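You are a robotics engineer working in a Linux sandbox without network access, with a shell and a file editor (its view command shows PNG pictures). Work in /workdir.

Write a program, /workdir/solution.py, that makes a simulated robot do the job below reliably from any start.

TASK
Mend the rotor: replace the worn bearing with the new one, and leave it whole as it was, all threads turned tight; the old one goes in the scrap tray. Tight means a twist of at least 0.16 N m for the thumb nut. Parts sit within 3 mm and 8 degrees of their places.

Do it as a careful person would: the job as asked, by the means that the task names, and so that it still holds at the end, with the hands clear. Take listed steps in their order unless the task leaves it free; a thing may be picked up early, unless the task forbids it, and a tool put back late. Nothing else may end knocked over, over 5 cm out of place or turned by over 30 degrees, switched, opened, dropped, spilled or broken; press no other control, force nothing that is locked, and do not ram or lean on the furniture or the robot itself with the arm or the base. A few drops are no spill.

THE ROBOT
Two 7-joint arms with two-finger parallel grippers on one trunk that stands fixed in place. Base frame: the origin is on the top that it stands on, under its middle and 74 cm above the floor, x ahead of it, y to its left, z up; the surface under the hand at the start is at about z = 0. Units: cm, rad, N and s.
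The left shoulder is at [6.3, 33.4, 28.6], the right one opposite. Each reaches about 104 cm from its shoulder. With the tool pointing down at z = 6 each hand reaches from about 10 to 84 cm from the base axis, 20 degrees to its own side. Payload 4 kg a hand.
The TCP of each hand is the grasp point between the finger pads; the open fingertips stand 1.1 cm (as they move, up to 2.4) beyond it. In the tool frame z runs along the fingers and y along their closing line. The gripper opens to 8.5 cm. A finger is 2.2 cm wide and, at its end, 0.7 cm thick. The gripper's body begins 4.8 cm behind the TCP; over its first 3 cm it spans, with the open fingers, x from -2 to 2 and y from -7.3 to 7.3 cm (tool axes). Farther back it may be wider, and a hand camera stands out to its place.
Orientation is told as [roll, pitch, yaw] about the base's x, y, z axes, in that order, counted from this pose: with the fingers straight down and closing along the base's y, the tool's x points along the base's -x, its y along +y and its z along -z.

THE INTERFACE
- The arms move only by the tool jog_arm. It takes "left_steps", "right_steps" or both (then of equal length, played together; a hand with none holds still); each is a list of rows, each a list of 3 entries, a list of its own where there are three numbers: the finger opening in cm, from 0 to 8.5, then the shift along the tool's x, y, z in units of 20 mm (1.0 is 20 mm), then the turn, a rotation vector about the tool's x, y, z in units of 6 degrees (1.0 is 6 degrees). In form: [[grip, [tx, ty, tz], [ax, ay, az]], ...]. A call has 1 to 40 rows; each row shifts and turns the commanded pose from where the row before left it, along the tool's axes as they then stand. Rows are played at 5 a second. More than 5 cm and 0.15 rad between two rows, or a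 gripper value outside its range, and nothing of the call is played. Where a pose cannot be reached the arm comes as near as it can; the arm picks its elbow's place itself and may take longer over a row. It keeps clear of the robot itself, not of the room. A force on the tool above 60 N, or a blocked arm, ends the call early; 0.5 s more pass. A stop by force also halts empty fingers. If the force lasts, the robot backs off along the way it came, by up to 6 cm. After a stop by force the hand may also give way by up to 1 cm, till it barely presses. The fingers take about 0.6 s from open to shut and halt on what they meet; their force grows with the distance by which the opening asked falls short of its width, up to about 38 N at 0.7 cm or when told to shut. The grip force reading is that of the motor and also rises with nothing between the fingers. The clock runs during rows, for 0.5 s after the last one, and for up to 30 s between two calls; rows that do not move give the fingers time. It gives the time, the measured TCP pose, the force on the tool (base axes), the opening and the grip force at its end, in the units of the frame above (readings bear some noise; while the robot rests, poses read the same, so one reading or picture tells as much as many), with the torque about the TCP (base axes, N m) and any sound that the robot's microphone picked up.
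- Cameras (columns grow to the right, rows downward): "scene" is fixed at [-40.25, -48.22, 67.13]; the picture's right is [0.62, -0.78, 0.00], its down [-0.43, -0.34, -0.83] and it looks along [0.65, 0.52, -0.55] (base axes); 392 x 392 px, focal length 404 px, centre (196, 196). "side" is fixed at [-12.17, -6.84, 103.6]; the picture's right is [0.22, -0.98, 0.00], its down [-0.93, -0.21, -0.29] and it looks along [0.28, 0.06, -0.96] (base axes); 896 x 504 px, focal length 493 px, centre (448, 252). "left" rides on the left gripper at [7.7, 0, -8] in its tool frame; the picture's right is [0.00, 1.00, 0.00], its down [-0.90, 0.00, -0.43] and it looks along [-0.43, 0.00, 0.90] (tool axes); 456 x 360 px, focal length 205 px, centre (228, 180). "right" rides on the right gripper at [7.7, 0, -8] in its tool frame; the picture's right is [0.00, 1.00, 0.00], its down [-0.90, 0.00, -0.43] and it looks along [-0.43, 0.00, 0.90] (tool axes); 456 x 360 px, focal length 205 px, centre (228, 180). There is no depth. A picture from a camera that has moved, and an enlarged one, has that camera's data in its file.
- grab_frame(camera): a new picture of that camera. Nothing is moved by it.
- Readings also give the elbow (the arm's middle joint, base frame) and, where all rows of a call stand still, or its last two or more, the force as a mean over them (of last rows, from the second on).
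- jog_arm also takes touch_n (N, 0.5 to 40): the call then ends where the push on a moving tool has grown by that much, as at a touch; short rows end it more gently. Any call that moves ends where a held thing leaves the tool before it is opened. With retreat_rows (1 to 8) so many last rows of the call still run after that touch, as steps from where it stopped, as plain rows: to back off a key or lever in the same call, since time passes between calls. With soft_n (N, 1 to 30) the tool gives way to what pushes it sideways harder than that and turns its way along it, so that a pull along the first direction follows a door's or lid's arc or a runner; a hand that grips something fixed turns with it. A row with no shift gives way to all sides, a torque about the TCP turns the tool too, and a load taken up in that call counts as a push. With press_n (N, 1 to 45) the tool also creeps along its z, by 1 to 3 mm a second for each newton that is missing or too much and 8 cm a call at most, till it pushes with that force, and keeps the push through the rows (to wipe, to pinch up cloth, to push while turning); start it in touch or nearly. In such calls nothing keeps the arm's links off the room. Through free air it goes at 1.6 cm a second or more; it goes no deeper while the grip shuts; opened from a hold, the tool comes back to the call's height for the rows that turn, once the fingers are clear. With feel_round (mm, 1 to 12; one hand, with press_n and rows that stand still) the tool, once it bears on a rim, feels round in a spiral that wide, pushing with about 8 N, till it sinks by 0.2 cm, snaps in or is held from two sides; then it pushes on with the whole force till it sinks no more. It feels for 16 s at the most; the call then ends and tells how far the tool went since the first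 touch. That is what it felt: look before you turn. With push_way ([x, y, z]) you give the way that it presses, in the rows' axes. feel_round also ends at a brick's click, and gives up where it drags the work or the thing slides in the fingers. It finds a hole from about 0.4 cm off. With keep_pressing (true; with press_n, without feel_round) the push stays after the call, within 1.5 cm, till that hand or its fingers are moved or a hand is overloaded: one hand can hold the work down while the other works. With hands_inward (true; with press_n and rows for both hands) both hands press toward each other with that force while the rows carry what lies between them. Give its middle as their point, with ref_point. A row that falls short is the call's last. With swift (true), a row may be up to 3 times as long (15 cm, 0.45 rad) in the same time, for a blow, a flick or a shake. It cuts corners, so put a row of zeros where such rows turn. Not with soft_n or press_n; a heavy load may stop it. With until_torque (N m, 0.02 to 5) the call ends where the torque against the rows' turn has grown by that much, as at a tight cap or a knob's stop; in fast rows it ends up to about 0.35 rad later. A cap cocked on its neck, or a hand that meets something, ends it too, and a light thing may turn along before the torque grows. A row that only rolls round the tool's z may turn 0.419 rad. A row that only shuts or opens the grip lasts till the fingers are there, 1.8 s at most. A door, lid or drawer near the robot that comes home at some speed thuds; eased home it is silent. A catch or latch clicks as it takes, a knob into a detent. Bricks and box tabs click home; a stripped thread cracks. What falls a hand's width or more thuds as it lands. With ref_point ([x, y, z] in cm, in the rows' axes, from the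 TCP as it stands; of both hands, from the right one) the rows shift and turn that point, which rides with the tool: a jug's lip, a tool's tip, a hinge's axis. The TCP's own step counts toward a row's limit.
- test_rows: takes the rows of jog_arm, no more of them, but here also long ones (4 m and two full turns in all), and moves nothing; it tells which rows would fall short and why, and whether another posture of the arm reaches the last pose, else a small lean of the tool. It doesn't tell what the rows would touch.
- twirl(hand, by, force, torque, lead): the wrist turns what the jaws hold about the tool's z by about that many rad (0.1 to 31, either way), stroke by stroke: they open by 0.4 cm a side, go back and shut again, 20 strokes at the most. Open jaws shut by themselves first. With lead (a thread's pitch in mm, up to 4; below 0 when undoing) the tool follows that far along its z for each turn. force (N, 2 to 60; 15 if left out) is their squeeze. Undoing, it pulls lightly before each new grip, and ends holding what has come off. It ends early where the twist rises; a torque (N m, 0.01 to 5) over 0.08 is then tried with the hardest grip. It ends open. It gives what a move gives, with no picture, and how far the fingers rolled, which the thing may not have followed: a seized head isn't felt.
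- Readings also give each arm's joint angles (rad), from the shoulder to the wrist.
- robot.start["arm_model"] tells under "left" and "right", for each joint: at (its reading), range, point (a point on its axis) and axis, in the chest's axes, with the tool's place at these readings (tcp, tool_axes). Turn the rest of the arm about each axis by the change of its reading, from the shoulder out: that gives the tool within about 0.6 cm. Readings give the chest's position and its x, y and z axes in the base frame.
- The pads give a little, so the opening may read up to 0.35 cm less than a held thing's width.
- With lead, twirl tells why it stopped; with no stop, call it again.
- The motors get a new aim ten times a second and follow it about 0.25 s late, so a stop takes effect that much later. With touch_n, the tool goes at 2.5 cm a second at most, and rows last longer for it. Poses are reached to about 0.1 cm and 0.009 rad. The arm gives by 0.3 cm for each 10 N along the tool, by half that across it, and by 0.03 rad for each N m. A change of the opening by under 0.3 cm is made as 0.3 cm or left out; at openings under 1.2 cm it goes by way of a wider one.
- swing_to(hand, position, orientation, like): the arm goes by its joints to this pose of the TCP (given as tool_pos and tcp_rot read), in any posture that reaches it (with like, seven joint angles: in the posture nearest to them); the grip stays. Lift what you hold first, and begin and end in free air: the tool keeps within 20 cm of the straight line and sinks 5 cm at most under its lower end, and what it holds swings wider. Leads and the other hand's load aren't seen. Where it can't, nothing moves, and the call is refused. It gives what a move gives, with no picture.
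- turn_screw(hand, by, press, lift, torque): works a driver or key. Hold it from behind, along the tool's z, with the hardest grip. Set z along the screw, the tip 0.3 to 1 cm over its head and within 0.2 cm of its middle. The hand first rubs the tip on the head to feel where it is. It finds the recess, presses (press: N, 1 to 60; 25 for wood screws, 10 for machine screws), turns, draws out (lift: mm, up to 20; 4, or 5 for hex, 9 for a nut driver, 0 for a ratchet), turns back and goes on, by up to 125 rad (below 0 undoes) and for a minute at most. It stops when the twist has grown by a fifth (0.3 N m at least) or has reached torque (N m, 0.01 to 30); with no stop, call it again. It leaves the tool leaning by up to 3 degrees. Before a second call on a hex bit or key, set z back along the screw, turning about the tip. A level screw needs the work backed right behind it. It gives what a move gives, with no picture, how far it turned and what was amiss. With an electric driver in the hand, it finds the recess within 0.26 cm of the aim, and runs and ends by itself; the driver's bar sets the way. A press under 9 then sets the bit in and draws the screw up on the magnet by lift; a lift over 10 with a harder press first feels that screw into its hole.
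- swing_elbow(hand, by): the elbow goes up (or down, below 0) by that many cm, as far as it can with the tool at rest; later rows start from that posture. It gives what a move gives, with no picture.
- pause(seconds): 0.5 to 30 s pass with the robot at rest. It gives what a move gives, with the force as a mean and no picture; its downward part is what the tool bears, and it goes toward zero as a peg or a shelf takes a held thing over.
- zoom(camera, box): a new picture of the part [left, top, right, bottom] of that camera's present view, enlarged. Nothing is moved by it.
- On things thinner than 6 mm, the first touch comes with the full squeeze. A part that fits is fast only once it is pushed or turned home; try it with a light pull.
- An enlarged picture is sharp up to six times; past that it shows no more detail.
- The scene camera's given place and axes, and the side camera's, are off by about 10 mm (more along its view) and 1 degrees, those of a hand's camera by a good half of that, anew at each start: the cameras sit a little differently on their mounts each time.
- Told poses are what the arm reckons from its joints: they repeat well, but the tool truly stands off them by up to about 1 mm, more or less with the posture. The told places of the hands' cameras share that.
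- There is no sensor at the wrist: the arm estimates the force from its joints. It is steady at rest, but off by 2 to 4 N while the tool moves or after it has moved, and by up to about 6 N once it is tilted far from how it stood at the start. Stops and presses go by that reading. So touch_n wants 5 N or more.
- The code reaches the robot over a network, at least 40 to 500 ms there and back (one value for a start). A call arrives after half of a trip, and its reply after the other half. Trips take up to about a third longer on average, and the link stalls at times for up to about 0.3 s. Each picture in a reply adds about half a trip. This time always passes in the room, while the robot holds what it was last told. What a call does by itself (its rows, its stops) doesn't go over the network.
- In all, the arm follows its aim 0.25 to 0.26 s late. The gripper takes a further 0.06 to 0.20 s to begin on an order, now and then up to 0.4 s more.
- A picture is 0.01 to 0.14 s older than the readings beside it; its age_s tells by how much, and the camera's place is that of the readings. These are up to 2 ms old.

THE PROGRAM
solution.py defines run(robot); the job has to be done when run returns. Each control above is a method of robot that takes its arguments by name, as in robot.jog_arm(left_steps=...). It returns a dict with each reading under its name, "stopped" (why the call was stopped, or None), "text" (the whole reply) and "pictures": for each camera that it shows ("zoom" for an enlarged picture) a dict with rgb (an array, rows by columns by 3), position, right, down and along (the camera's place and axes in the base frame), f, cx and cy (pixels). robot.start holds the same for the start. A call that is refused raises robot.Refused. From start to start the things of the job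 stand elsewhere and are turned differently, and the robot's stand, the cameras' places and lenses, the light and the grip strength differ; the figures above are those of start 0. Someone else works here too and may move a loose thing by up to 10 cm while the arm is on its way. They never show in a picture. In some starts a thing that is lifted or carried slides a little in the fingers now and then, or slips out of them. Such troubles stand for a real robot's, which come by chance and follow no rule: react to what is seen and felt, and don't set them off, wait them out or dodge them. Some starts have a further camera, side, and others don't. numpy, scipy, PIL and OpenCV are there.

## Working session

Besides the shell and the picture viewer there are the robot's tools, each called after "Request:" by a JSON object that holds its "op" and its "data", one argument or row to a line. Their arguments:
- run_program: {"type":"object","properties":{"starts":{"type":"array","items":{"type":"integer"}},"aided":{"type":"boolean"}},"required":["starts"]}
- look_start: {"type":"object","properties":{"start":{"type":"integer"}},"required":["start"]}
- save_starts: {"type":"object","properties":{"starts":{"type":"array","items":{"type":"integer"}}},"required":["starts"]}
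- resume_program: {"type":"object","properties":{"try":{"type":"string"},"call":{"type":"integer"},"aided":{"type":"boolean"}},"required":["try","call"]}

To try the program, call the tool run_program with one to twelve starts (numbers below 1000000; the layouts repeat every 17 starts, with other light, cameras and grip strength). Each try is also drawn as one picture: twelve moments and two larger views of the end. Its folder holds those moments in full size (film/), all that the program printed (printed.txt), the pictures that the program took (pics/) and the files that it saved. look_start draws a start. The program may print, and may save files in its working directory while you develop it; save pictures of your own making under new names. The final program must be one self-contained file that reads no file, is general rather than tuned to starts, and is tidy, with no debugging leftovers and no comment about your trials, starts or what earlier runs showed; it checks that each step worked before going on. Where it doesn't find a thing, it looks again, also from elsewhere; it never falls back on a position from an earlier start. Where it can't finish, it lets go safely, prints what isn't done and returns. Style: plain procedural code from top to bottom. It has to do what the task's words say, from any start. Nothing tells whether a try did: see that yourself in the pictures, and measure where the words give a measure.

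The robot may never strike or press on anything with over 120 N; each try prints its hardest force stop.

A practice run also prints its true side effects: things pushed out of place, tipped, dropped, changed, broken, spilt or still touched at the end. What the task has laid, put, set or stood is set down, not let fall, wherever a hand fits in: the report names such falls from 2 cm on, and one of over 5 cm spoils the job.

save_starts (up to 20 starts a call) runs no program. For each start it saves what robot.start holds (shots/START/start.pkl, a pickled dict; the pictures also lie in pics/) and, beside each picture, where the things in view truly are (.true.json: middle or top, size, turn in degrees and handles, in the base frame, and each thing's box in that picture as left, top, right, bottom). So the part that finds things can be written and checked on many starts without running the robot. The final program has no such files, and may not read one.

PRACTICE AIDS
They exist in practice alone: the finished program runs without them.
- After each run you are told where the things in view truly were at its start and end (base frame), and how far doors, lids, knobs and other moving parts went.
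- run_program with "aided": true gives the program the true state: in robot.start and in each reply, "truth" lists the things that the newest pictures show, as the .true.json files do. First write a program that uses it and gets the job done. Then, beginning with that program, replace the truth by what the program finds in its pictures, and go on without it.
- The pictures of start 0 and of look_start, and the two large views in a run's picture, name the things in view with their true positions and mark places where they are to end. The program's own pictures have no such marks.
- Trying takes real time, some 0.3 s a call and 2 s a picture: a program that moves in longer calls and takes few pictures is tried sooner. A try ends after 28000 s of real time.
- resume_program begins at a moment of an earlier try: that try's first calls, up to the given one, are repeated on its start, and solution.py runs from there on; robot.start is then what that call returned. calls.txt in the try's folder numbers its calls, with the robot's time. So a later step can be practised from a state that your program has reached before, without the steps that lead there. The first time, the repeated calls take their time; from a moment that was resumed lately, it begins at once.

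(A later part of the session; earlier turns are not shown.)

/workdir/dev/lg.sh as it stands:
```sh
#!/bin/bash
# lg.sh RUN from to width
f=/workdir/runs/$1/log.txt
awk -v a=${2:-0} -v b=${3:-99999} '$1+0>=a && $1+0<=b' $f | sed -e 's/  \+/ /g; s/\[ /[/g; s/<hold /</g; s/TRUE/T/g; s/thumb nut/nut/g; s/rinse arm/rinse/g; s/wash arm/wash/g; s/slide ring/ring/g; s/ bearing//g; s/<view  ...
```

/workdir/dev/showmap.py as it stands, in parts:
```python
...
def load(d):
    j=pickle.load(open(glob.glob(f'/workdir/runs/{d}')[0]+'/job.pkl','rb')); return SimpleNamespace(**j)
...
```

```bash
cd /workdir && dev/lg.sh 017_start54 635 99999 150 | grep -v "elbow\|turn_hand\|nut_is_free\|grip(<nut\|let_go.*nut\|choose_hold\|approach.*\]) ->" | cut -c1-140 | head -150
```

```text
 635.3 #385 lower(3.01) -> 0.01 p=[42.09 -36.43 3.02] F=[-0.9 -1.3 1.4] M=[-0.01 -0.27 0.21] w=3.27 g=35.7 
 636.5 #386 let_go() Mz=0.21 rinse: 
 639.3 #387 end lay_aside -> True 
 639.3 #387 carry(ring, lay_aside)
 639.3 #387 take(ring)
 639.3 #387 pick(ring)
 650.6 #394 approach(<ring t-40 a0 s0>, [10.4 -24.92 10.1 ], all, [rotor], 3.20) -> 240.00 q=[1.12 0.59 -0.13 1.89 -1.23 0.48 1.96]
 655.7 #397 grip(<ring t-40 a0 s0>) -> True p=[10.78 -24.16 11.75] F=[0.2 -1.5 2.3] M=[0.34 -0.07 0.09] w=3.87 g=35.9 
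 657.9 #398 end pick -> True 
 657.9 #398 lay_aside()
 675.2 #406 approach(<ring t-40 a0 s0>, [18.4 1.08 0.8 ], all, [ring], 3.30) -> 45.00 q=[1.66 0.83 0.07 1.8 0.47 1.1 -2.73]
 679.8 #408 lower(2.55) -> -0.09 p=[17.82 0.36 2.46] F=[-0.8 0. 1.1] M=[-0.02 -0.12 0.14] w=3.87 g=35.7 
 681.0 #409 let_go() Mz=0.1 ring: 
 684.0 #410 end lay_aside -> True 
 684.0 #410 carry(spacer, lay_aside)
 684.0 #410 take(spacer)
 684.0 #410 pick(spacer)
 701.0 #419 approach(<spacer t-40 a0 s0>, [10.4 -24.92 9.3 ], all, [rotor], 3.20) -> 240.00 q=[0.98 0.65 -0.33 1.9 -1.18 0.36 1.96]
 705.5 #422 grip(<spacer t-40 a0 s0>) -> True p=[10.88 -24.21 10.4 ] F=[-0.9 -1.8 1.8] M=[0.21 -0.17 -0.08] w=2.61 g=35.9 
 707.8 #423 end pick -> True 
 707.8 #423 lay_aside()
 722.1 #429 approach(<spacer t-40 a0 s0>, [34.4 -20.92 2], all, [spacer], 3.30) -> 345.00 q=[1.5 0.85 0.16 1.7 1.11 0.57 -2.11]
 726.6 #431 lower(3.13) -> -0.07 p=[33.61 -20.72 3.06] F=[-1. -0.9 2.5] M=[0.11 0.03 0.14] w=2.61 g=36.1 
 727.8 #432 let_go() Mz=0.14 spacer: 
 730.6 #433 end lay_aside -> True 
 730.6 #433 carry(wash, lay_aside)
 730.6 #433 take(wash)
 730.6 #433 pick(wash)
 737.9 #438 approach(<wash t-18 a3.6 s0>, [10.4 -24.92 7.3 ], [-45.5], [rotor], 3.20) -> -45.50 q=[1.69 0.65 0.03 1.67 0.37 0.65 -1.15]
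 737.9 #439 arm_yaw([<view left>], wash, [10.4 -24.92 7.3 ], -45.50, 12) -> -45.00 
 743.4 #442 grip(<wash t-18 a3.6 s0>) -> True p=[7.56 -22.11 7.7 ] F=[-2.5 -1.4 1.9] M=[0.08 -0.23 0.3 ] w=3.36 g=35.7 
 745.9 #443 end pick -> True 
 745.9 #443 lay_aside()
 757.5 #448 approach(<wash t-18 a3.6 s0>, [4.4 15.08 2.6 ], [150.], [wash], 3.30) -> 150.00 q=[1.18 0.47 0.01 2.43 -0.39 0.53 2.85]
 762.0 #450 lower(3.01) -> 0.03 p=[7.66 12.98 3.04] F=[0.2 0.5 -0.3] M=[-0.16 -0.2 0.21] w=3.36 g=35.5 
 763.2 #451 let_go() Mz=0.05 wash: 
 765.2 #452 end lay_aside -> True 
 765.2 #452 carry(worn, scrap)
 765.2 #452 take(worn)
 765.2 #452 pick(worn)
 771.6 #457 approach(<worn t-40 a0 s0>, [10.4 -24.92 4.7 ], all, [rotor], 3.20) -> 240.00 q=[0.9 0.78 -0.46 1.91 -1.29 0.23 2.15]
 776.7 #460 grip(<worn t-40 a0 s0>) -> True p=[10.83 -24.24 6.06] F=[-0.2 -1.8 2.1] M=[0.17 -0.3 -0.09] w=4.08 g=36.1 
 779.7 #461 end pick -> True 
 779.7 #461 scrap()
 779.7 #461 locate(scrap tray, [[16.85 -9.91 2.6 ]])
 787.7 #466 tray_outline([16.85 -9.91 2.6 ]) -> <place [16.65 -9.91 2.6 ] 177.0> 
 802.8 #473 approach(<worn t-40 a0 s0>, [16.65 -9.91 1.6 ], all, [], 3.30) -> 135.00 q=[1.08 1.1 -0.16 1.1 -0.12 1.6 2.76]
 808.6 #476 lower(2.93) -> 0.28 p=[17.25 -10.49 3.21] F=[1. -0.3 3.5] M=[-0.04 -0.21 0.25] w=4.05 g=35.4 
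 810.0 #477 let_go() Mz=0.32 worn: 
 812.0 #478 locate(scrap tray, [[16.69 -9.93 1.88]])
 817.5 #482 tray_outline([16.69 -9.93 1.88]) -> <place [16.89 -9.93 2.6 ] 177.0> 
 817.5 #482 find_face(worn, [16.89 -9.93 1.6 ], 5) -> [16.67 -10. 1.6 ] 
 817.5 #482 end scrap -> True 
 817.5 #482 carry(new, mount)
 817.5 #482 take(new)
 817.5 #482 pick(new)
 834.7 #490 approach(<new t-40 a0 s0>, [33.11 -32.8 1.2 ], all, [new], 3.20) -> 330.00 q=[1.51 0.97 0.19 1.42 0.93 0.48 -1.69]
 834.7 #491 find_face(new, [33.11 -32.8 1.2 ], 1.50) -> [33.05 -32.72 1.2 ] 
 840.4 #494 grip(<new t-40 a0 s0>) -> True p=[32.31 -32.33 2.52] F=[-1.2 -2.5 2] M=[0.11 -0.02 0.19] w=4.2 g=35.9 
 842.7 #495 end pick -> True 
 842.7 #495 mount()
 857.1 #503 approach(<new t-40 a0 s0>, [10.4 -24.92 4.7 ], all, [rotor], 99) -> 240.00 q=[1.06 0.52 -0.23 1.84 -0.96 0.49 1.66]
 857.1 #504 find_face(new, [10.37 -25. 18.18], 1.00) -> [10.33 -25.06 18.18] 
 859.1 #505 centre_over_spindle(all) -> True p=[10.92 -24.17 17.16] F=[-0.6 -2. 2.8] M=[0.52 -0.37 -0.03] w=4.2 g=35.8 
 859.1 #505 slide_on([10.4 -24.92 4.7 ], 0.60)
 866.7 #507 lower(6.03) -> 0.01 p=[10.92 -24.06 6.04] F=[-1.8 -1.9 2.5] M=[0.32 -0.34 0.06] w=4.2 g=35.6 
 866.7 #507 end slide_on -> True 
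 867.9 #508 let_go() Mz=0.06 new: 
 869.7 #509 end mount -> True 
 869.7 #509 carry(wash, mount)
 869.7 #509 take(wash)
 869.7 #509 pick(wash)
 876.2 #514 approach(<wash t-18 a3.6 s0>, [4.18 14.98 2.62], [150.14], [wash], 3.20) -> 150.14 q=[0.94 0.49 -0.31 2.42 -0.13 0.5 2.54]
 876.2 #515 find_face(wash, [4.18 14.98 2.6 ], 1.50) -> [4.25 14.87 2.6 ] 
 876.2 #516 arm_yaw([<view left>], wash, [4.25 14.87 2.6 ], 150.14, 12) -> 149.64 
 882.6 #519 grip(<wash t-18 a3.6 s0>) -> True p=[7.76 12.76 3.06] F=[-1.5 -0.6 2.2] M=[0. -0.37 0.16] w=3.36 g=35.7 
 885.4 #520 end pick -> True 
 885.4 #520 mount()
 897.9 #526 approach(<wash t-18 a3.6 s0>, [10.4 -24.92 7.3 ], [-45.5], [rotor], 99) -> -45.50 q=[1.49 0.55 -0.29 1.57 0.52 0.91 -1.23]
 897.9 #527 find_face(wash, [10.31 -24.89 19.15], 1.00) -> [10.47 -25.12 17.98] 
 897.9 #527 centre_over_spindle([-45.5]) -> False p=[7.5 -22.02 19.53] F=[-1.1 -2. -1.3] M=[0.14 -0.08 0.12] w=3.33 g=35.0 
 897.9 #528 end mount -> False 
 897.9 #528 lay_aside()
 910.5 #533 approach(<wash t-18 a3.6 s0>, [4.4 15.08 2.6 ], [150.], [wash], 3.30) -> 150.00 q=[0.94 0.49 -0.29 2.42 -0.14 0.51 2.57]
 916.0 #536 lower(3.01) -> 0.23 p=[7.93 13.05 3.24] F=[0. -1. 0.4] M=[-0.03 -0.31 0.23] w=3.33 g=35.2 
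 917.4 #537 let_go() Mz=0.22 wash: 
 919.6 #538 end lay_aside -> True 
 919.6 #538 take(wash)
 919.6 #538 pick(wash)
 922.8 #542 approach(<wash t-18 a3.6 s0>, [4.45 15.05 2.82], [150.13], [wash], 3.20) -> 150.13 q=[0.96 0.49 -0.29 2.41 -0.13 0.52 2.56]
 922.8 #543 find_face(wash, [4.45 15.05 2.6 ], 1.50) -> [4.22 15.14 2.6 ] 
 922.8 #544 arm_yaw([<view left>], wash, [4.22 15.14 2.6 ], 150.13, 12) -> 149.63 
 928.8 #547 grip(<wash t-18 a3.6 s0>) -> True p=[7.75 13.05 3.03] F=[-0.7 -0.9 2.2] M=[-0.02 -0.23 0.07] w=3.33 g=35.4 
 931.0 #548 end pick -> True 
 931.0 #548 mount()
 943.6 #555 approach(<wash t-18 a3.6 s0>, [10.4 -24.92 7.3 ], [-45.5], [rotor], 99) -> -45.50 q=[1.67 0.53 -0.01 1.56 0.32 0.87 -1.06]
 943.6 #556 find_face(wash, [10.4 -24.88 19.07], 1.00) -> [10.54 -25.05 19.07] 
 945.6 #557 centre_over_spindle([-45.5]) -> True p=[7.51 -21.98 17.76] F=[-0.5 -2.1 -1.4] M=[0.31 -0.08 0.2 ] w=3.33 g=35.5 
 945.6 #557 slide_on([10.4 -24.92 7.3 ], 0.60)
 954.2 #560 lower(7.71) -> 0.04 p=[7.46 -21.95 7.75] F=[-3.5 3.1 0.6] M=[0.4 0. 0.35] w=3.33 g=35.7 
 954.2 #560 end slide_on -> False 
 956.3 #562 end mount -> False 
 956.3 #562 lay_aside()
 956.3 #563 approach(<wash t15 a-3.6 s180>, [4.4 15.08 2.6 ], [330.], [wash]) q=[1.67 0.53 -0.01 1.56 0.32 0.88 -1.06]
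 956.3 #564 approach(<wash t15 a-3.6 s180>, [8.4 11.08 2.6 ], [345.], [wash]) q=[1.67 0.53 -0.01 1.56 0.32 0.88 -1.06]
 956.3 #564 choose_spot(<wash t-18 a3.6 s0>, <wash t15 a-3.6 s180>) -> False None
 956.3 #565 choose_spot(<wash t-18 a3.6 s0>) -> True <place [4.4 15.08 2.6 ] 150.0>
 972.9 #570 approach(<wash t-18 a3.6 s0>, [4.4 15.08 2.6 ], [150.], [wash], 3.30) -> 150.00 q=[1.22 0.46 0.06 2.42 -0.42 0.55 2.89]
 977.1 #572 lower(3.01) -> 0.01 p=[7.97 12.91 3.02] F=[-1.1 -0.6 -1.4] M=[-0.05 -0.43 0.16] w=3.33 g=36.2 
 978.4 #573 let_go() Mz=0.2 wash: 
 980.4 #574 end lay_aside -> True 
 980.4 #574 take(wash)
 980.4 #574 pick(wash)
 991.3 #580 approach(<wash t15 a-3.6 s180>, [4.49 14.9 2.6 ], [330.26], [wash], 3.20) -> 330.26 q=[1.46 0.45 0.32 2.46 -0.58 0.54 -0.1 ]
 991.3 #581 find_face(wash, [4.49 14.9 2.6 ], 1.50) -> [4.36 14.98 2.6 ] 
 991.3 #582 arm_yaw([<view left>], wash, [4.36 14.98 2.6 ], 150.26, 12) -> 150.26 
 997.5 #585 grip(<wash t15 a-3.6 s180>) -> True p=[7.79 13.08 2.97] F=[-1. -0.9 2] M=[-0.11 -0.34 0.18] w=3.36 g=36.3 
1000.4 #586 end pick -> True 
1000.4 #586 mount()
1011.7 #592 approach(<wash t15 a-3.6 s180>, [10.4 -24.92 7.3 ], [134.5], [rotor], 99) -> 134.50 q=[1.47 0.56 -0.28 1.53 0.45 0.94 2]
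1011.7 #593 find_face(wash, [10.4 -24.75 19.2 ], 1.00) -> [10.77 -25.29 18.84] 
1011.7 #593 centre_over_spindle([134.5]) -> False p=[7.64 -21.93 19.57] F=[-1.2 -1.1 -1.1] M=[0.18 -0.15 0.22] w=3.36 g=36.1 
1011.7 #594 end mount -> False 
1011.7 #594 lay_aside()
1024.2 #599 approach(<wash t15 a-3.6 s180>, [4.4 15.08 2.6 ], [330.], [wash], 3.30) -> 330.00 q=[1.47 0.44 0.34 2.47 -0.59 0.56 -0.08]
1028.5 #601 lower(2.99) -> 0.02 p=[7.78 13.16 3.01] F=[-1. -0.5 -0.2] M=[-0.25 -0.29 0.01] w=3.36 g=35.8 
1029.8 #602 let_go() Mz=0.03 wash: 
1031.8 #603 end lay_aside -> True 
1031.8 #603 take(wash)
1031.8 #603 pick(wash)
1035.0 #607 approach(<wash t15 a-3.6 s180>, [4.36 15.13 2.64], [-29.86], [wash], 3.20) -> -29.86 q=[1.48 0.45 0.34 2.47 -0.6 0.54 -0.08]
1035.0 #608 find_face(wash, [4.36 15.13 2.6 ], 1.50) -> [4.32 15.11 2.6 ] 
1035.0 #609 arm_yaw([<view left>], wash, [4.32 15.11 2.6 ], -209.86, 12) -> -209.86 
1041.3 #612 grip(<wash t15 a-3.6 s180>) -> True p=[7.7 13.11 2.95] F=[-1.1 -1.1 1.8] M=[-0.08 -0.27 0.16] w=3.36 g=35.7 
1043.7 #613 end pick -> True 
1043.7 #613 mount()
1054.8 #619 approach(<wash t15 a-3.6 s180>, [10.4 -24.92 7.3 ], [134.5], [rotor], 99) -> 134.50 q=[1.48 0.57 -0.28 1.51 0.44 0.96 2]
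1054.8 #620 find_face(wash, [10.31 -24.86 19.14], 1.00) -> [10.22 -24.88 19.14] 
1056.8 #621 centre_over_spindle([134.5]) -> True p=[7.66 -22.14 17.72] F=[-1.6 -0.9 -1.6] M=[0.09 -0.08 -0.12] w=3.36 g=35.4 
1056.8 #621 slide_on([10.4 -24.92 7.3 ], 0.60)
1064.6 #623 lower(7.69) -> 0.07 p=[7.68 -22.14 7.76] F=[-1.4 -0.2 -2.4] M=[0.29 -0.03 0.16] w=3.36 g=35.6 
1064.6 #623 end slide_on -> True 
1066.0 #624 let_go() Mz=0.15 wash: 
1067.8 #625 end mount -> True 
1067.8 #625 carry(spacer, mount)
1067.8 #625 take(spacer)
1067.8 #625 pick(spacer)
1085.3 #633 approach(<spacer t-40 a0 s0>, [34.47 -20.95 1.93], all, [spacer], 3.20) -> 345.00 q=[1.65 0.89 0.41 1.71 0.87 0.43 -1.94]
1085.3 #634 find_face(spacer, [34.47 -20.95 2], 1.50) -> [34.35 -20.98 2] 
1090.5 #637 grip(<spacer t-40 a0 s0>) -> True p=[33.42 -20.69 3.13] F=[-2.1 -1.1 1.2] M=[-0.07 -0.41 0.28] w=2.61 g=35.7 
```

```bash
cd /workdir && grep -n "#55[7-9]\|#56[0-2]" runs/017_start54/log.txt | cut -c1-330; sed -n 556,565p runs/017_start54/calls.txt | cut -c1-400; dev/lg.sh 017_start54 1090 99999 150 | grep -v "elbow\|turn_hand\|nut_is_free\|grip(<nut\|let_go.*nut\|choose_hold\|approach.*\]) ->" | cut -c1-140 | grep -v "let_go\|take(\|end pick" | head -90
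```

```text
436: 945.6 #557      centre_over_spindle([-45.5]) -> True p=[  7.51 -21.98  17.76] F=[-0.5 -2.1 -1.4] M=[ 0.31 -0.08  0.2 ] w=3.33 g=35.5 
437: 945.6 #557      slide_on([ 10.4  -24.92   7.3 ], 0.60)
438: 954.2 #560        lower(7.71) -> 0.04 p=[  7.46 -21.95   7.75] F=[-3.5  3.1  0.6] M=[0.4  0.   0.35] w=3.33 g=35.7 
439: 954.2 #560        end slide_on -> False 
440: 956.3 #562        approach(<hold wash arm t15 a-3.6 s180>, [ 10.4  -24.92   7.3 ], [134.5], [rotor]) -> 134.50 q=[ 1.67  0.53 -0.01  1.56  0.32  0.88 -1.06]
441: 956.3 #562      choose_hold(wash arm, <place [ 10.4  -24.92   7.3 ] -45.5>, [rotor]) -> <hold wash arm t15 a-3.6 s180> 
442: 956.3 #562      end mount -> False 
443: 956.3 #562    lay_aside()
556 944.0 s zoom
557 945.6 s jog_arm
558 948.6 s jog_arm
559 951.6 s jog_arm
560 954.2 s jog_arm
561 956.3 s jog_arm
562 957.0 s test_rows
563 958.6 s test_rows
564 960.0 s test_rows
565 961.9 s test_rows
1090.5 #637 grip(<spacer t-40 a0 s0>) -> True p=[33.42 -20.69 3.13] F=[-2.1 -1.1 1.2] M=[-0.07 -0.41 0.28] w=2.61 g=35.7 
1092.5 #638 mount()
1107.0 #646 approach(<spacer t-40 a0 s0>, [10.4 -24.92 9.3 ], all, [rotor], 99) -> 240.00 q=[1.06 0.52 -0.22 1.84 -0.94 0.51 1.64]
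1107.0 #647 find_face(spacer, [10.44 -24.91 18.43], 1.00) -> [10.47 -24.82 18.43] 
1108.6 #648 centre_over_spindle(all) -> True p=[10.85 -24.26 17.8 ] F=[-0.5 -1.7 1.8] M=[0.12 -0.17 0.05] w=2.61 g=35.5 
1108.6 #648 slide_on([10.4 -24.92 9.3 ], 0.60)
1116.7 #651 lower(10.43) -> -0.05 p=[10.77 -24.2 10.38] F=[-1.1 -0.9 3.4] M=[0.32 -0.42 -0.09] w=2.61 g=35.3 
1116.7 #651 end slide_on -> True 
1119.5 #653 end mount -> True 
1119.5 #653 carry(ring, mount)
1119.5 #653 pick(ring)
1136.0 #661 approach(<ring t-40 a0 s0>, [18.4 0.92 0.71], all, [ring], 3.20) -> 45.00 q=[1.63 0.84 0.03 1.79 0.48 1.11 -2.75]
1136.0 #662 find_face(ring, [18.4 0.92 0.8 ], 1.50) -> [18.31 0.84 0.8 ] 
1141.7 #665 grip(<ring t-40 a0 s0>) -> True p=[17.72 0.19 2.63] F=[-1.5 -0.5 1.8] M=[-0.06 0.02 0.03] w=3.87 g=35.1 
1144.0 #666 mount()
1160.9 #675 approach(<ring t-40 a0 s0>, [10.4 -24.92 10.1 ], all, [rotor], 99) -> 240.00 q=[1.09 0.51 -0.17 1.85 -1. 0.52 1.69]
1160.9 #676 find_face(ring, [10.47 -24.89 17.81], 1.00) -> [10.4 -24.96 17.81] 
1162.8 #677 centre_over_spindle(all) -> True p=[10.89 -24.16 17.18] F=[-0.7 -0.8 1.2] M=[0.15 -0.21 0.08] w=3.87 g=35.6 
1162.8 #677 slide_on([10.4 -24.92 10.1 ], 0.60)
1166.7 #679 lower(11.85) -> 2.68 p=[10.82 -24.28 14.53] F=[-0.8 -1. 1.7] M=[0.2 -0.11 -0.1 ] w=3.87 g=35.5 
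1171.7 #680 !! jog_arm ['the left tool went since the first touch: [0.14, 0.17, -2.6]', 'stopped in row 1 (left hand): it sank and bears aga
1173.3 #681 lower(11.85) -> -0.00 p=[10.94 -24.12 11.85] F=[-0.6 -1.2 2.3] M=[0.11 -0.18 0.17] w=3.87 g=35.3 
1173.3 #681 end slide_on -> True 
1176.4 #683 end mount -> True 
1176.4 #683 carry(rinse, mount)
1176.4 #683 pick(rinse)
1186.8 #689 approach(<rinse t-30 a0 s202>, [42.49 -36.96 2.01], [-53.03], [rinse], 3.20) -> -53.03 q=[1.17 1.04 0.09 1.1 0.05 0.48 -0.25]
1186.8 #690 find_face(rinse, [42.49 -36.96 2], 1.50) -> [42.45 -36.94 2] 
1186.8 #691 arm_yaw([<view left>], rinse, [42.45 -36.94 2], -255.03, 12) -> -250.03 
1193.3 #694 grip(<rinse t-30 a0 s202>) -> True p=[41.95 -36.41 2.96] F=[-1.7 -1.7 1.4] M=[0.1 -0.28 0.26] w=3.36 g=35.7 
1195.2 #695 !! jog_arm ['stopped in row 5 (left hand): the held thing left the tool; ']
1195.2 #695 find_again()
1196.7 #696 locate(rinse, [[42.45 -36.94 14.61]], -249.93)
1201.1 #701 find_face(rinse, [42.45 -36.94 2], 13) -> [41.42 -37.43 2] 
1201.1 #701 arm_yaw([<view left>], rinse, [41.42 -37.43 2], -249.93) -> -250.43 
1201.1 #701 pick(rinse)
1205.4 #705 approach(<rinse t-30 a0 s202>, [41.42 -37.43 2], [-48.43], [rinse], 3.20) -> -48.43 q=[1.24 1.05 0.17 1.07 0.07 0.54 -0.4 ]
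1205.4 #706 find_face(rinse, [41.42 -37.43 2], 1.50) -> [41.4 -37.37 2] 
1205.4 #707 arm_yaw([<view left>], rinse, [41.4 -37.37 2], -250.43, 12) -> -250.93 
1211.9 #710 grip(<rinse t-30 a0 s202>) -> True p=[41.03 -36.89 3.05] F=[-2. -2.3 1.8] M=[0.15 -0.43 0.13] w=3.36 g=35.7 
1214.0 #711 mount()
1228.2 #719 approach(<rinse t-30 a0 s202>, [10.4 -24.92 12.1 ], [182.], [rotor], 99) -> 182.00 q=[1.2 0.84 -0.06 1.07 -0.46 1.42 1.98]
1228.2 #720 find_face(rinse, [10.42 -24.89 18.44], 1.00) -> [10.46 -24.98 18.44] 
1229.9 #721 centre_over_spindle([182.]) -> True p=[11.06 -24.84 17.72] F=[0. -0.8 1.2] M=[0.08 -0.29 0.09] w=3.36 g=36.0 
1229.9 #721 slide_on([10.4 -24.92 12.1 ], 0.60)
1235.1 #723 lower(13.11) -> 0.05 p=[11.11 -24.89 13.16] F=[-1.3 -1.2 1.1] M=[0.29 -0.31 0.18] w=3.36 g=35.9 
1235.1 #723 end slide_on -> True 
1237.7 #725 end mount -> True 
1237.7 #725 carry(nut, start_nut)
1237.7 #725 pick(nut)
1253.8 #733 approach(<nut t-40 a0 s0>, [30.49 -17.02 1.69], all, [nut], 3.20) -> 0.00 q=[1.55 0.88 0.1 1.67 0.95 0.8 -2.24]
1253.8 #734 find_face(nut, [30.49 -17.02 1.7 ], 1.50) 
1253.8 #734 locate(nut, [[30.49 -17.02 1.69]], 0.03)
1260.4 #739 find_face(nut, [30.49 -17.02 1.7 ], 13) -> [28.12 -9.86 1.7 ] 
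1260.4 #739 pick(nut)
1266.6 #743 approach(<nut t-40 a0 s0>, [28.12 -9.86 1.7 ], all, [nut], 3.20) -> 15.00 q=[1.58 0.85 0.08 1.73 0.81 0.92 -2.41]
1266.6 #744 find_face(nut, [28.12 -9.86 1.7 ], 1.50) -> [28.01 -9.73 1.7 ] 
1274.1 #748 start_nut()
1290.7 #756 approach(<nut t-40 a0 s0>, [10.4 -24.92 13.9 ], -105.66, [rotor], 99) -> -105.66 q=[1.27 0.45 -0.05 1.96 -1.22 0.33 1.64]
1290.7 #757 find_face(nut, [10.37 -24.91 18.39], 1.00) -> [10.34 -24.89 18.39] 
1292.6 #758 centre_over_spindle(-105.66) -> True p=[10.65 -24.07 17.48] F=[-1.8 -1.8 0.7] M=[0.21 -0.24 0.21] w=3.27 g=35.3 
1292.6 #758 slide_on([10.4 -24.92 14.8 ], 0.35)
1298.7 #761 lower(15.89) -> 0.05 p=[10.66 -24.04 15.94] F=[-1.6 -1.3 0.3] M=[-0.06 -0.28 0.05] w=3.27 g=35.6 
1298.7 #761 end slide_on -> True 
1307.4 #767 end start_nut -> True 
1307.4 #767 tighten_nut()
1316.7 #770 !! jog_arm ['stopped in row 10 (left hand): the torque grew by the amount asked; ']
1499.0 #853 !! jog_arm ['stopped in row 10 (left hand): the torque grew by the amount asked; ']
1549.3 #880 !! jog_arm ['stopped in row 11 (left hand): the torque grew by the amount asked; ']
1608.4 #911 !! jog_arm ['stopped in row 12 (left hand): the torque grew by the amount asked; ']
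1711.5 #965 !! jog_arm ['stopped in row 4 (left hand): the torque grew by the amount asked; ']
1722.7 #972 check_rotor()
1726.7 #978 find_face(nut, [10.4 -24.92 13.9 ], 1.00) -> [10.46 -24.87 13.9 ] 
1726.7 #978 arm_yaw([<view left>], rinse, [10.4 -24.92 12.1 ], -20.00, 20) -> -19.00 
1726.7 #978 arm_yaw([<view left>], wash, [10.4 -24.92 7.3 ], -45.50, 20) -> -46.00 
1726.7 #978 END real 4422 cpu 62
1726.7 #978 nut 
1726.7 #978 rinse 
1726.7 #978 ring 
1726.7 #978 spacer 
1726.7 #978 wash 
1726.7 #978 worn 
1726.7 #978 new 
1726.7 #978 scrap tray 
```

```bash
cd /workdir && cat runs/017_start63/printed.txt; dev/lg.sh 017_start63 0 99999 190 | grep "False\|!!\|find_again\|locate\|None$\|REFUSED\|END\|choose_spot\|choose_str\|check_r\|arm_yaw" | grep -v "nut_is_free\|test:" | cut -c1-170 | head -70
```

```text
The rotor is mended and the worn bearing lies in the scrap tray.
 58.8 #54 arm_yaw([<view right>,<view right>,<view right>], rinse, [3.4 17.88 12.1 ]) -> 47.50 
 58.8 #54 arm_yaw([<view right>,<view right>,<view right>], wash, [3.4 17.88 7.3 ]) -> 46.00 
 58.8 #54 locate(new, [[3.63 -8.52 1.2 ],[3.78 -9.33 1.2 ],[3.59 -9.39 1.2 ]])
 64.8 #59 locate(scrap tray, [[30.13 32.81 2.6 ],[31.52 32.42 2.6 ],[31.98 32.83 2.6 ]])
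 74.9 #76 choose_strokes() <nut t0 a0 s0> [102.93 252.93]
 82.9 #80 choose_spot(<wash t0 a3.8 s0>) -> True <place [23.4 15.88 2.6 ] 30.0>
 94.2 #87 choose_spot(<rinse t0 a0 s180>) -> True <place [19.4 33.88 2] 120.0>
 97.5 #91 choose_spot(<nut t0 a0 s0>) -> True <place [17.4 19.88 1.7 ] 0.0>
 166.5 #160 choose_spot(<ring t0 a0 s0>) -> True <place [-32.6 -2.12 0.8 ] 0.0>
 246.8 #238 choose_spot(<spacer t0 a0 s0>) -> True <place [-36.6 -8.12 2] 0.0>
 458.2 #347 arm_yaw([<view right>], rinse, [3.4 17.88 12.1 ], 47.50, 12) -> 46.50 
 582.1 #413 arm_yaw([<view right>], wash, [3.4 17.88 7.3 ], 46.00, 12) -> 45.00 
 620.4 #435 locate(scrap tray, [[31.73 32.41 2.6 ]])
 641.3 #449 locate(scrap tray, [[31.74 32.41 1.59]])
 660.1 #464 centre_over_spindle(all) -> False p=[3.51 -8.17 19.5 ] F=[-2.3 -0.8 -1.4] M=[0.38 -0.17 -0.08] w=4.21 g=37.6 
 660.1 #465 end mount -> False 
 660.1 #467 choose_spot(<new t0 a0 s0>, <new t-30 a0 s0>) -> True <place [-24.6 -8.12 1.2 ] 0.0>
 702.5 #490 !! jog_arm ['the right upper arm leant on something, up to 27 N']
 736.8 #512 arm_yaw([<view right>], wash, [23.42 16.03 2.6 ], 30.00, 12) -> 30.00 
 844.7 #579 arm_yaw([<view right>], rinse, [19.56 33.84 2], -240.08, 12) -> -239.58 
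1071.7 #690 !! jog_arm ['stopped in row 7 (right hand): the torque grew by the amount asked; ']
1080.7 #697 check_rotor()
1086.3 #704 arm_yaw([<view right>], rinse, [3.4 17.88 12.1 ], 47.50, 20) -> 47.50 
1086.3 #704 arm_yaw([<view right>], wash, [3.4 17.88 7.3 ], 46.00, 20) -> 45.00 
1086.3 #704 END real 2832 cpu 83
```

```bash
cd /workdir && for s in 51 52 28 55 56 59 64 65 66; do echo "== $s: $(cat runs/017_start$s/printed.txt | tr '\n' ' ')"; dev/lg.sh 017_start$s 0 99999 190 | grep "False\|!!\|find_again\|REFUSED\|END" | grep -v "nut_is_free\|test:\|torque grew" | cut -c1-170 | head -14; done
```

```text
== 51: Stopped: the rinse arm doesn't point as it did. Not done: check the rotor. 
 740.4 #481 END real 1919 cpu 20
== 52: The rotor is mended and the worn bearing lies in the scrap tray. 
 416.1 #290 end pick -> False 
 635.9 #442 end start_nut -> False 
 833.9 #541 END real 2198 cpu 21
== 28: The rotor is mended and the worn bearing lies in the scrap tray. 
 675.0 #457 END real 1879 cpu 22
== 55: The rotor is mended and the worn bearing lies in the scrap tray. 
 370.2 #265 !! jog_arm ['stopped in row 1 (left hand): the force on the tool passed its limit at 60 N (the readings are from after the stop); ']
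 724.6 #479 END real 1922 cpu 21
== 56: The rotor is mended and the worn bearing lies in the scrap tray. 
 676.4 #467 END real 1886 cpu 22
== 59: The rinse arm has slipped from the fingers. The rotor is mended and the worn bearing lies in the scrap tray. 
 248.6 #182 !! jog_arm ['left hand out of reach, approached as far as the arm can: row 3 (row 3: the arm would meet the other arm; short by 3.4 cm and 0.0 rad)']
 276.2 #206 !! jog_arm ['heard: thud', 'stopped in row 8 (left hand): the held thing left the tool; ']
 276.2 #206 find_again()
 695.6 #498 END real 1837 cpu 19
== 64: The wash arm has slipped from the fingers. The wash arm has slipped from the fingers. The slide ring has slipped from the fingers. The rotor is mended and the worn bearing lies in the scrap tray. 
 331.1 #247 !! jog_arm ['stopped in row 7 (left hand): the held thing left the tool; ']
 331.1 #247 find_again()
 341.8 #258 !! jog_arm ['stopped in row 6 (left hand): the force on the tool passed its limit at 60 N (the readings are from after the stop); ']
 346.3 #261 end pick -> False 
 355.3 #271 !! jog_arm ['stopped in row 4 (left hand): the held thing left the tool; ']
 355.3 #271 find_again()
 515.2 #394 !! jog_arm ['stopped in row 5 (left hand): the held thing left the tool; ']
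 515.2 #394 find_again()
 713.5 #515 END real 1901 cpu 19
== 65: The rotor is mended and the worn bearing lies in the scrap tray. 
 665.3 #452 END real 1849 cpu 18
== 66: The rotor is mended and the worn bearing lies in the scrap tray. 
 759.5 #498 END real 1951 cpu 22
```

```bash
cd /workdir && dev/lg.sh 017_start63 640 740 230; ls runs/017_start63/ runs/017_start63/film; grep -v "^[0-9]* [0-9.]* s" runs/017_start63/calls.txt | head
```

```text
 641.3 #449 locate(scrap tray, [[31.74 32.41 1.59]])
 644.2 #453 tray_outline([31.74 32.41 1.59]) -> <place [31.74 32.41 2.6 ] 30.0> 
 644.2 #453 find_face(worn, [31.74 32.41 1.6 ], 5) -> [31.92 32.4 1.6 ] 
 644.2 #453 end scrap -> True 
 644.2 #453 carry(new, mount)
 644.2 #453 take(new)
 644.2 #453 pick(new)
 644.2 #454 approach(<new t0 a0 s0>, [3.59 -8.23 1.2 ], all, [new]) -> 315.00 q=[1.48 0.5 0.12 1.52 0.26 0.77 -0.74]
 644.2 #454 choose_hold(new, <place [3.59 -8.23 1.2 ] 0.0>, [new]) -> <new t0 a0 s0> 
 652.4 #458 approach(<new t0 a0 s0>, [3.59 -8.23 1.2 ], all, [new], 3.20) -> 315.00 q=[1.79 0.41 0.17 2.48 -0.28 0.27 -2.15]
 652.4 #459 find_face(new, [3.59 -8.23 1.2 ], 1.50) -> [3.56 -8.25 1.2 ] 
 657.8 #462 grip(<new t0 a0 s0>) -> True p=[3.49 -8.19 2.4 ] F=[-0.3 -1.5 1.6] M=[0.29 -0.01 0.08] w=4.21 g=37.5 
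 660.1 #463 end pick -> True 
 660.1 #463 mount()
 660.1 #464 approach(<new t-30 a0 s0>, [3.4 17.88 4.7 ], all, [rotor]) -> 165.00 q=[2. 0.01 0.35 2.26 -0.01 0.87 -2.44]
 660.1 #464 choose_hold(new, <place [3.4 17.88 4.7 ] 0.0>, [rotor]) -> <new t-30 a0 s0> 
 660.1 #464 centre_over_spindle(all) -> False p=[3.51 -8.17 19.5 ] F=[-2.3 -0.8 -1.4] M=[0.38 -0.17 -0.08] w=4.21 g=37.6 
 660.1 #465 approach(<new t-30 a0 s0>, [3.4 17.88 4.7 ], all, [rotor]) -> 165.00 q=[2. 0.01 0.35 2.26 -0.01 0.87 -2.44]
 660.1 #465 choose_hold(new, <place [3.4 17.88 4.7 ] 0.0>, [rotor]) -> <new t-30 a0 s0> 
 660.1 #465 end mount -> False 
 660.1 #465 lay_aside()
 660.1 #466 approach(<new t0 a0 s0>, [-24.6 -8.12 1.2 ], all, [new]) -> 0.00 q=[2. 0.01 0.35 2.26 -0.01 0.87 -2.44]
 660.1 #467 approach(<new t-30 a0 s0>, [-24.6 -8.12 1.2 ], all, [new]) -> 30.00 q=[2. 0.01 0.35 2.26 -0.01 0.87 -2.44]
 660.1 #467 choose_spot(<new t0 a0 s0>, <new t-30 a0 s0>) -> True <place [-24.6 -8.12 1.2 ] 0.0>
 668.9 #471 approach(<new t0 a0 s0>, [-24.6 -8.12 1.2 ], all, [new], 3.30) -> 0.00 q=[2.42 0.59 -0.05 2.01 0.05 0.53 -2.51]
 673.0 #473 lower(2.35) -> 0.03 p=[-24.7 -7.94 2.38] F=[-0.1 -0.6 1.7] M=[0.12 -0.09 0.03] w=4.21 g=37.9 
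 674.3 #474 let_go() Mz=0.02 new: 
 676.6 #475 end lay_aside -> True 
 676.6 #475 take(new)
 676.6 #475 pick(new)
 676.6 #476 approach(<new t-30 a0 s0>, [-24.7 -7.94 1.23], all, [new]) -> 30.00 q=[2.4 0.33 -0.07 1.84 0.02 0.96 -2.48]
 676.6 #476 choose_hold(new, <place [-24.7 -7.94 1.23] -0.3>, [new]) -> <new t-30 a0 s0> 
 681.4 #479 approach(<new t-30 a0 s0>, [-24.7 -7.94 1.23], all, [new], 3.20) -> 30.00 q=[2.76 0.79 -0.03 1.74 0.5 1.03 -2.61]
 681.4 #480 find_face(new, [-24.7 -7.94 1.2 ], 1.50) -> [-24.53 -7.88 1.2 ] 
 687.0 #483 grip(<new t-30 a0 s0>) -> True p=[-25.12 -8.2 2.7 ] F=[0.9 -0.7 -0.5] M=[0.04 0.4 -0.09] w=4.21 g=37.6 
 689.9 #484 end pick -> True 
 689.9 #484 mount()
 689.9 #485 test: (row 7: the arm would meet the robot's body; short by 7.5 cm and 0.14 rad; another posture of the arm reaches 
 689.9 #486 test: (row 7: the arm would meet the robot's body; short by 7.9 cm and 0.14 rad; another posture of the arm reaches 
 689.9 #487 test: (row 7: the arm would meet the other arm; short by 5.6 cm and 0.122 rad; another posture of the arm reaches th
 689.9 #487 approach(<new t-30 a0 s0>, [3.4 17.88 4.7 ], all, [rotor]) q=[2.73 0.55 -0.07 1.63 0.44 1.34 -2.45]
 702.5 #490 !! jog_arm ['the right upper arm leant on something, up to 27 N']
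 706.0 #491 elbow [14.5, -40.89, 69.02] -> [5.39, -41.2, 69.81] dp [0.01 0.01 -0.07] dt 3.5 [2.34 -0.29 0.65 2.23 0.12 0.98 0.35] [1.43 -0.2 -0.03 2.21 -0.14 0.98 0.7 ] ['the right upper arm leant on something, up to 12 N']
 708.5 #495 approach(<new t-30 a0 s0>, [3.4 17.88 4.7 ], all, [rotor]) -> 165.00 q=[1.33 0.02 0.2 2.08 -0.61 0.82 1.34]
 708.5 #495 choose_hold(new, <place [3.4 17.88 4.7 ] 0.0>, [rotor]) -> <new t-30 a0 s0> 
 713.2 #498 approach(<new t-30 a0 s0>, [3.4 17.88 4.7 ], all, [rotor], 99) -> 165.00 q=[1.33 0.56 0.06 1.62 -0.65 1.07 1.94]
 713.2 #499 find_face(new, [3.29 17.8 18.1 ], 1.00) -> [3.3 17.87 18.1 ] 
 714.9 #500 centre_over_spindle(all) -> True p=[4.07 17.68 17.37] F=[-1.5 -2.3 3] M=[0.39 -0.23 -0.28] w=4.21 g=38.0 
 714.9 #500 slide_on([3.4 17.88 4.7 ], 0.60)
 722.2 #502 lower(6.10) -> 0.10 p=[4.03 17.67 6.2 ] F=[-2.5 -0.9 4] M=[0.27 -0.08 -0.21] w=4.21 g=37.7 
 722.2 #502 end slide_on -> True 
 723.5 #503 let_go() Mz=-0.27 new: 
 725.5 #504 end mount -> True 
 725.5 #504 carry(wash, mount)
 725.5 #504 take(wash)
 725.5 #504 pick(wash)
 725.5 #505 approach(<wash t0 a3.8 s0>, [23.39 15.96 2.59], [30.], [wash]) -> 30.00 q=[1.33 0.56 0.05 1.61 -0.64 1.08 1.94]
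 725.5 #505 choose_hold(wash, <place [23.39 15.96 2.59] 30.0>, [wash]) -> <wash t0 a3.8 s0> 
 732.2 #508 elbow [2.41, -15.5, 66.72] -> [9.2, -17.0, 67.4] dp [0.01 -0.01 -0.08] dt 3.2 [1.81 0.43 0.58 1.79 -0.41 0.8 0.53] [1.41 0.4 0.01 1.77 -0.06 0.74 0.21] []
 736.8 #510 approach(<wash t0 a3.8 s0>, [23.39 15.96 2.59], [30.], [wash], 3.20) -> 30.00 q=[1.43 0.73 0.24 1.68 -0.23 0.76 -0.55]
 736.8 #511 find_face(wash, [23.39 15.96 2.6 ], 1.50) -> [23.42 16.03 2.6 ] 
 736.8 #512 arm_yaw([<view right>], wash, [23.42 16.03 2.6 ], 30.00, 12) -> 30.00 
runs/017_start63/:
calls.txt
film
film.png
job.pkl
log.txt
pics
printed.txt
solution.py

runs/017_start63/film:
00_0s.png
01_35s.png
02_83s.png
03_119s.png
04_174s.png
05_241s.png
06_378s.png
07_523s.png
08_646s.png
09_758s.png
10_937s.png
11_1087s.png
```

View /workdir/runs/017_start63/film.png

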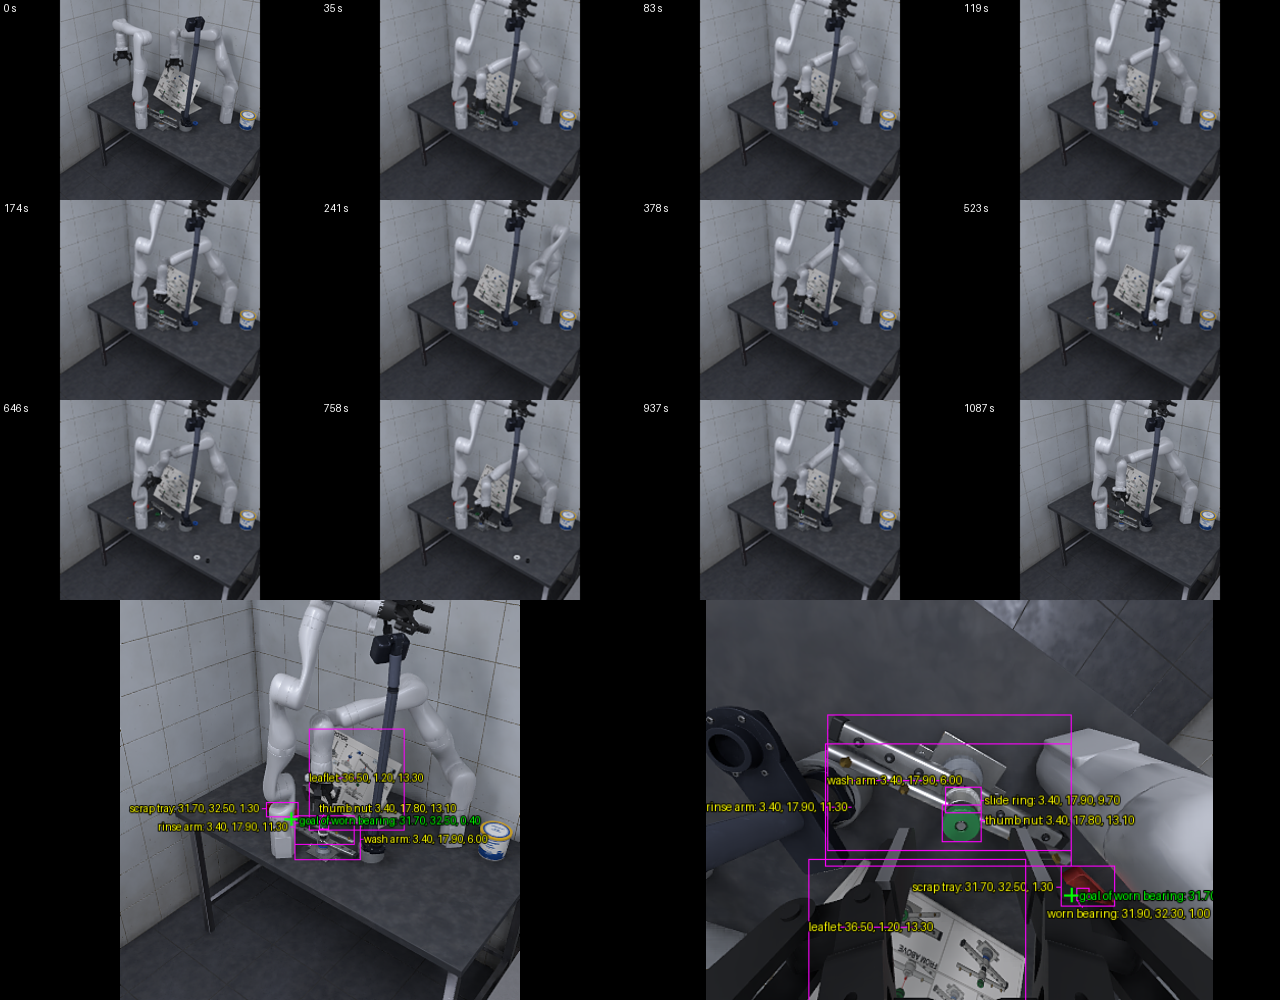

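```bash
cd /workdir && python3 - <<'E'
import pickle,numpy as np
for s in (12,29,3,20,0):
    d=pickle.load(open(f'shots/{s}/start.pkl','rb'))
    print(s,d['left_elbow'],d['right_elbow'],d['left_tool_pos'],d['right_tool_pos'],[ (k,np.round(v['position'],1)) for k,v in d['pictures'].items() if k in('scene','side')])
E
ls shots/12/pics; grep -l "leant" runs/0*/log.txt; grep -h "leant" runs/0*/log.txt | cut -c1-250
```

```text
12 [11.3, 33.79, 70.29] [16.9, -21.69, 67.61] [38.26, 49.67, 36.71] [37.6, 1.89, 34.48] [('scene', array([-52.2,  11.5,  70.1])), ('side', array([ 41.8,  42.2, 100.9]))]
29 [6.7, 33.81, 70.72] [16.4, -21.39, 67.71] [34.46, 48.47, 40.94] [37.57, 1.8, 37.68] [('scene', array([-48.9,   8.4,  73.2])), ('side', array([ 24.2,  32.1, 139.7]))]
3 [30.51, 17.3, 59.0] [11.4, -33.4, 70.31] [54.29, -2.59, 32.97] [38.18, -49.73, 36.95] [('scene', array([ 31. ,   1.8, 102.9])), ('side', array([ 27.7, -91.7,  74.7]))]
20 [22.39, 19.9, 65.01] [18.2, -29.08, 68.69] [45.99, -1.0, 36.09] [43.3, -47.27, 32.02] [('scene', array([ 35.6,  -7.4, 102.5])), ('side', array([-38.1, -18.4,  76.4]))]
0 [11.29, 30.09, 70.21] [17.8, -50.79, 64.9] [36.01, 10.82, 41.95] [37.72, -26.36, 34.67] [('scene', array([-40.2, -48.2,  67.1])), ('side', array([-12.2,  -6.8, 103.6]))]
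000_left.json
000_left.png
000_left.true.json
000_right.json
000_right.png
000_right.true.json
000_scene.json
000_scene.png
000_scene.true.json
000_side.json
000_side.png
000_side.true.json
runs/013_start12/log.txt
runs/015_start3/log.txt
runs/016_start20/log.txt
runs/017_start63/log.txt
 460.2 #258           !! jog_arm ['the right upper arm leant on something, up to 47 N']
 464.3 #260           !! jog_arm ['the right wrist leant on something, up to 38 N', 'stopped in row 4 (right hand): the arm was blocked; the commanded pose is now the measured one']
 466.3 #261     !! jog_arm ['the right upper arm leant on something, up to 7 N']
 105.4 #105             !! jog_arm ['the left forearm leant on something, up to 32 N', 'stopped in row 6 (left hand): the arm was blocked (forearm on something outside); the commanded pose is now the measured one']
 106.6 #107             !! jog_arm ['the left forearm leant on something, up to 46 N', 'stopped in row 3 (left hand): the arm was blocked (forearm on something outside); the commanded pose is now the measured one']
 110.2 #109             !! jog_arm ['the left forearm leant on something, up to 10 N']
 465.8 #292           !! jog_arm ['the left upper arm leant on something, up to 85 N', 'stopped in row 6 (left hand): the arm was blocked (upper arm on something outside); the commanded pose is now the measured one']
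 468.4 #294           !! jog_arm ['the left upper arm leant on something, up to 10 N']
 680.0 #439             !! jog_arm ['the left forearm leant on something, up to 26 N', 'stopped in row 6 (left hand): the arm was blocked (forearm on something outside); the commanded pose is now the measured one']
 809.1 #493           !! jog_arm ['the left upper arm leant on something, up to 28 N']
 813.6 #494           elbow [26.6, 28.62, 65.01] -> [10.58, 24.4, 69.5] dp [-0.03  0.04 -0.01] dt 4.5 [ 0.26  0.54 -1.28  2.03  0.4   0.78  0.66] [ 1.14  0.23 -0.01  2.05 -0.41  0.79  1.49] ['the left upper arm leant on something, up to 36 N']
 702.5 #490           !! jog_arm ['the right upper arm leant on something, up to 27 N']
 706.0 #491           elbow [14.5, -40.89, 69.02] -> [5.39, -41.2, 69.81] dp [ 0.01  0.01 -0.07] dt 3.5 [ 2.34 -0.29  0.65  2.23  0.12  0.98  0.35] [ 1.43 -0.2  -0.03  2.21 -0.14  0.98  0.7 ] ['the right upper arm leant on something, up to 12 N']
```

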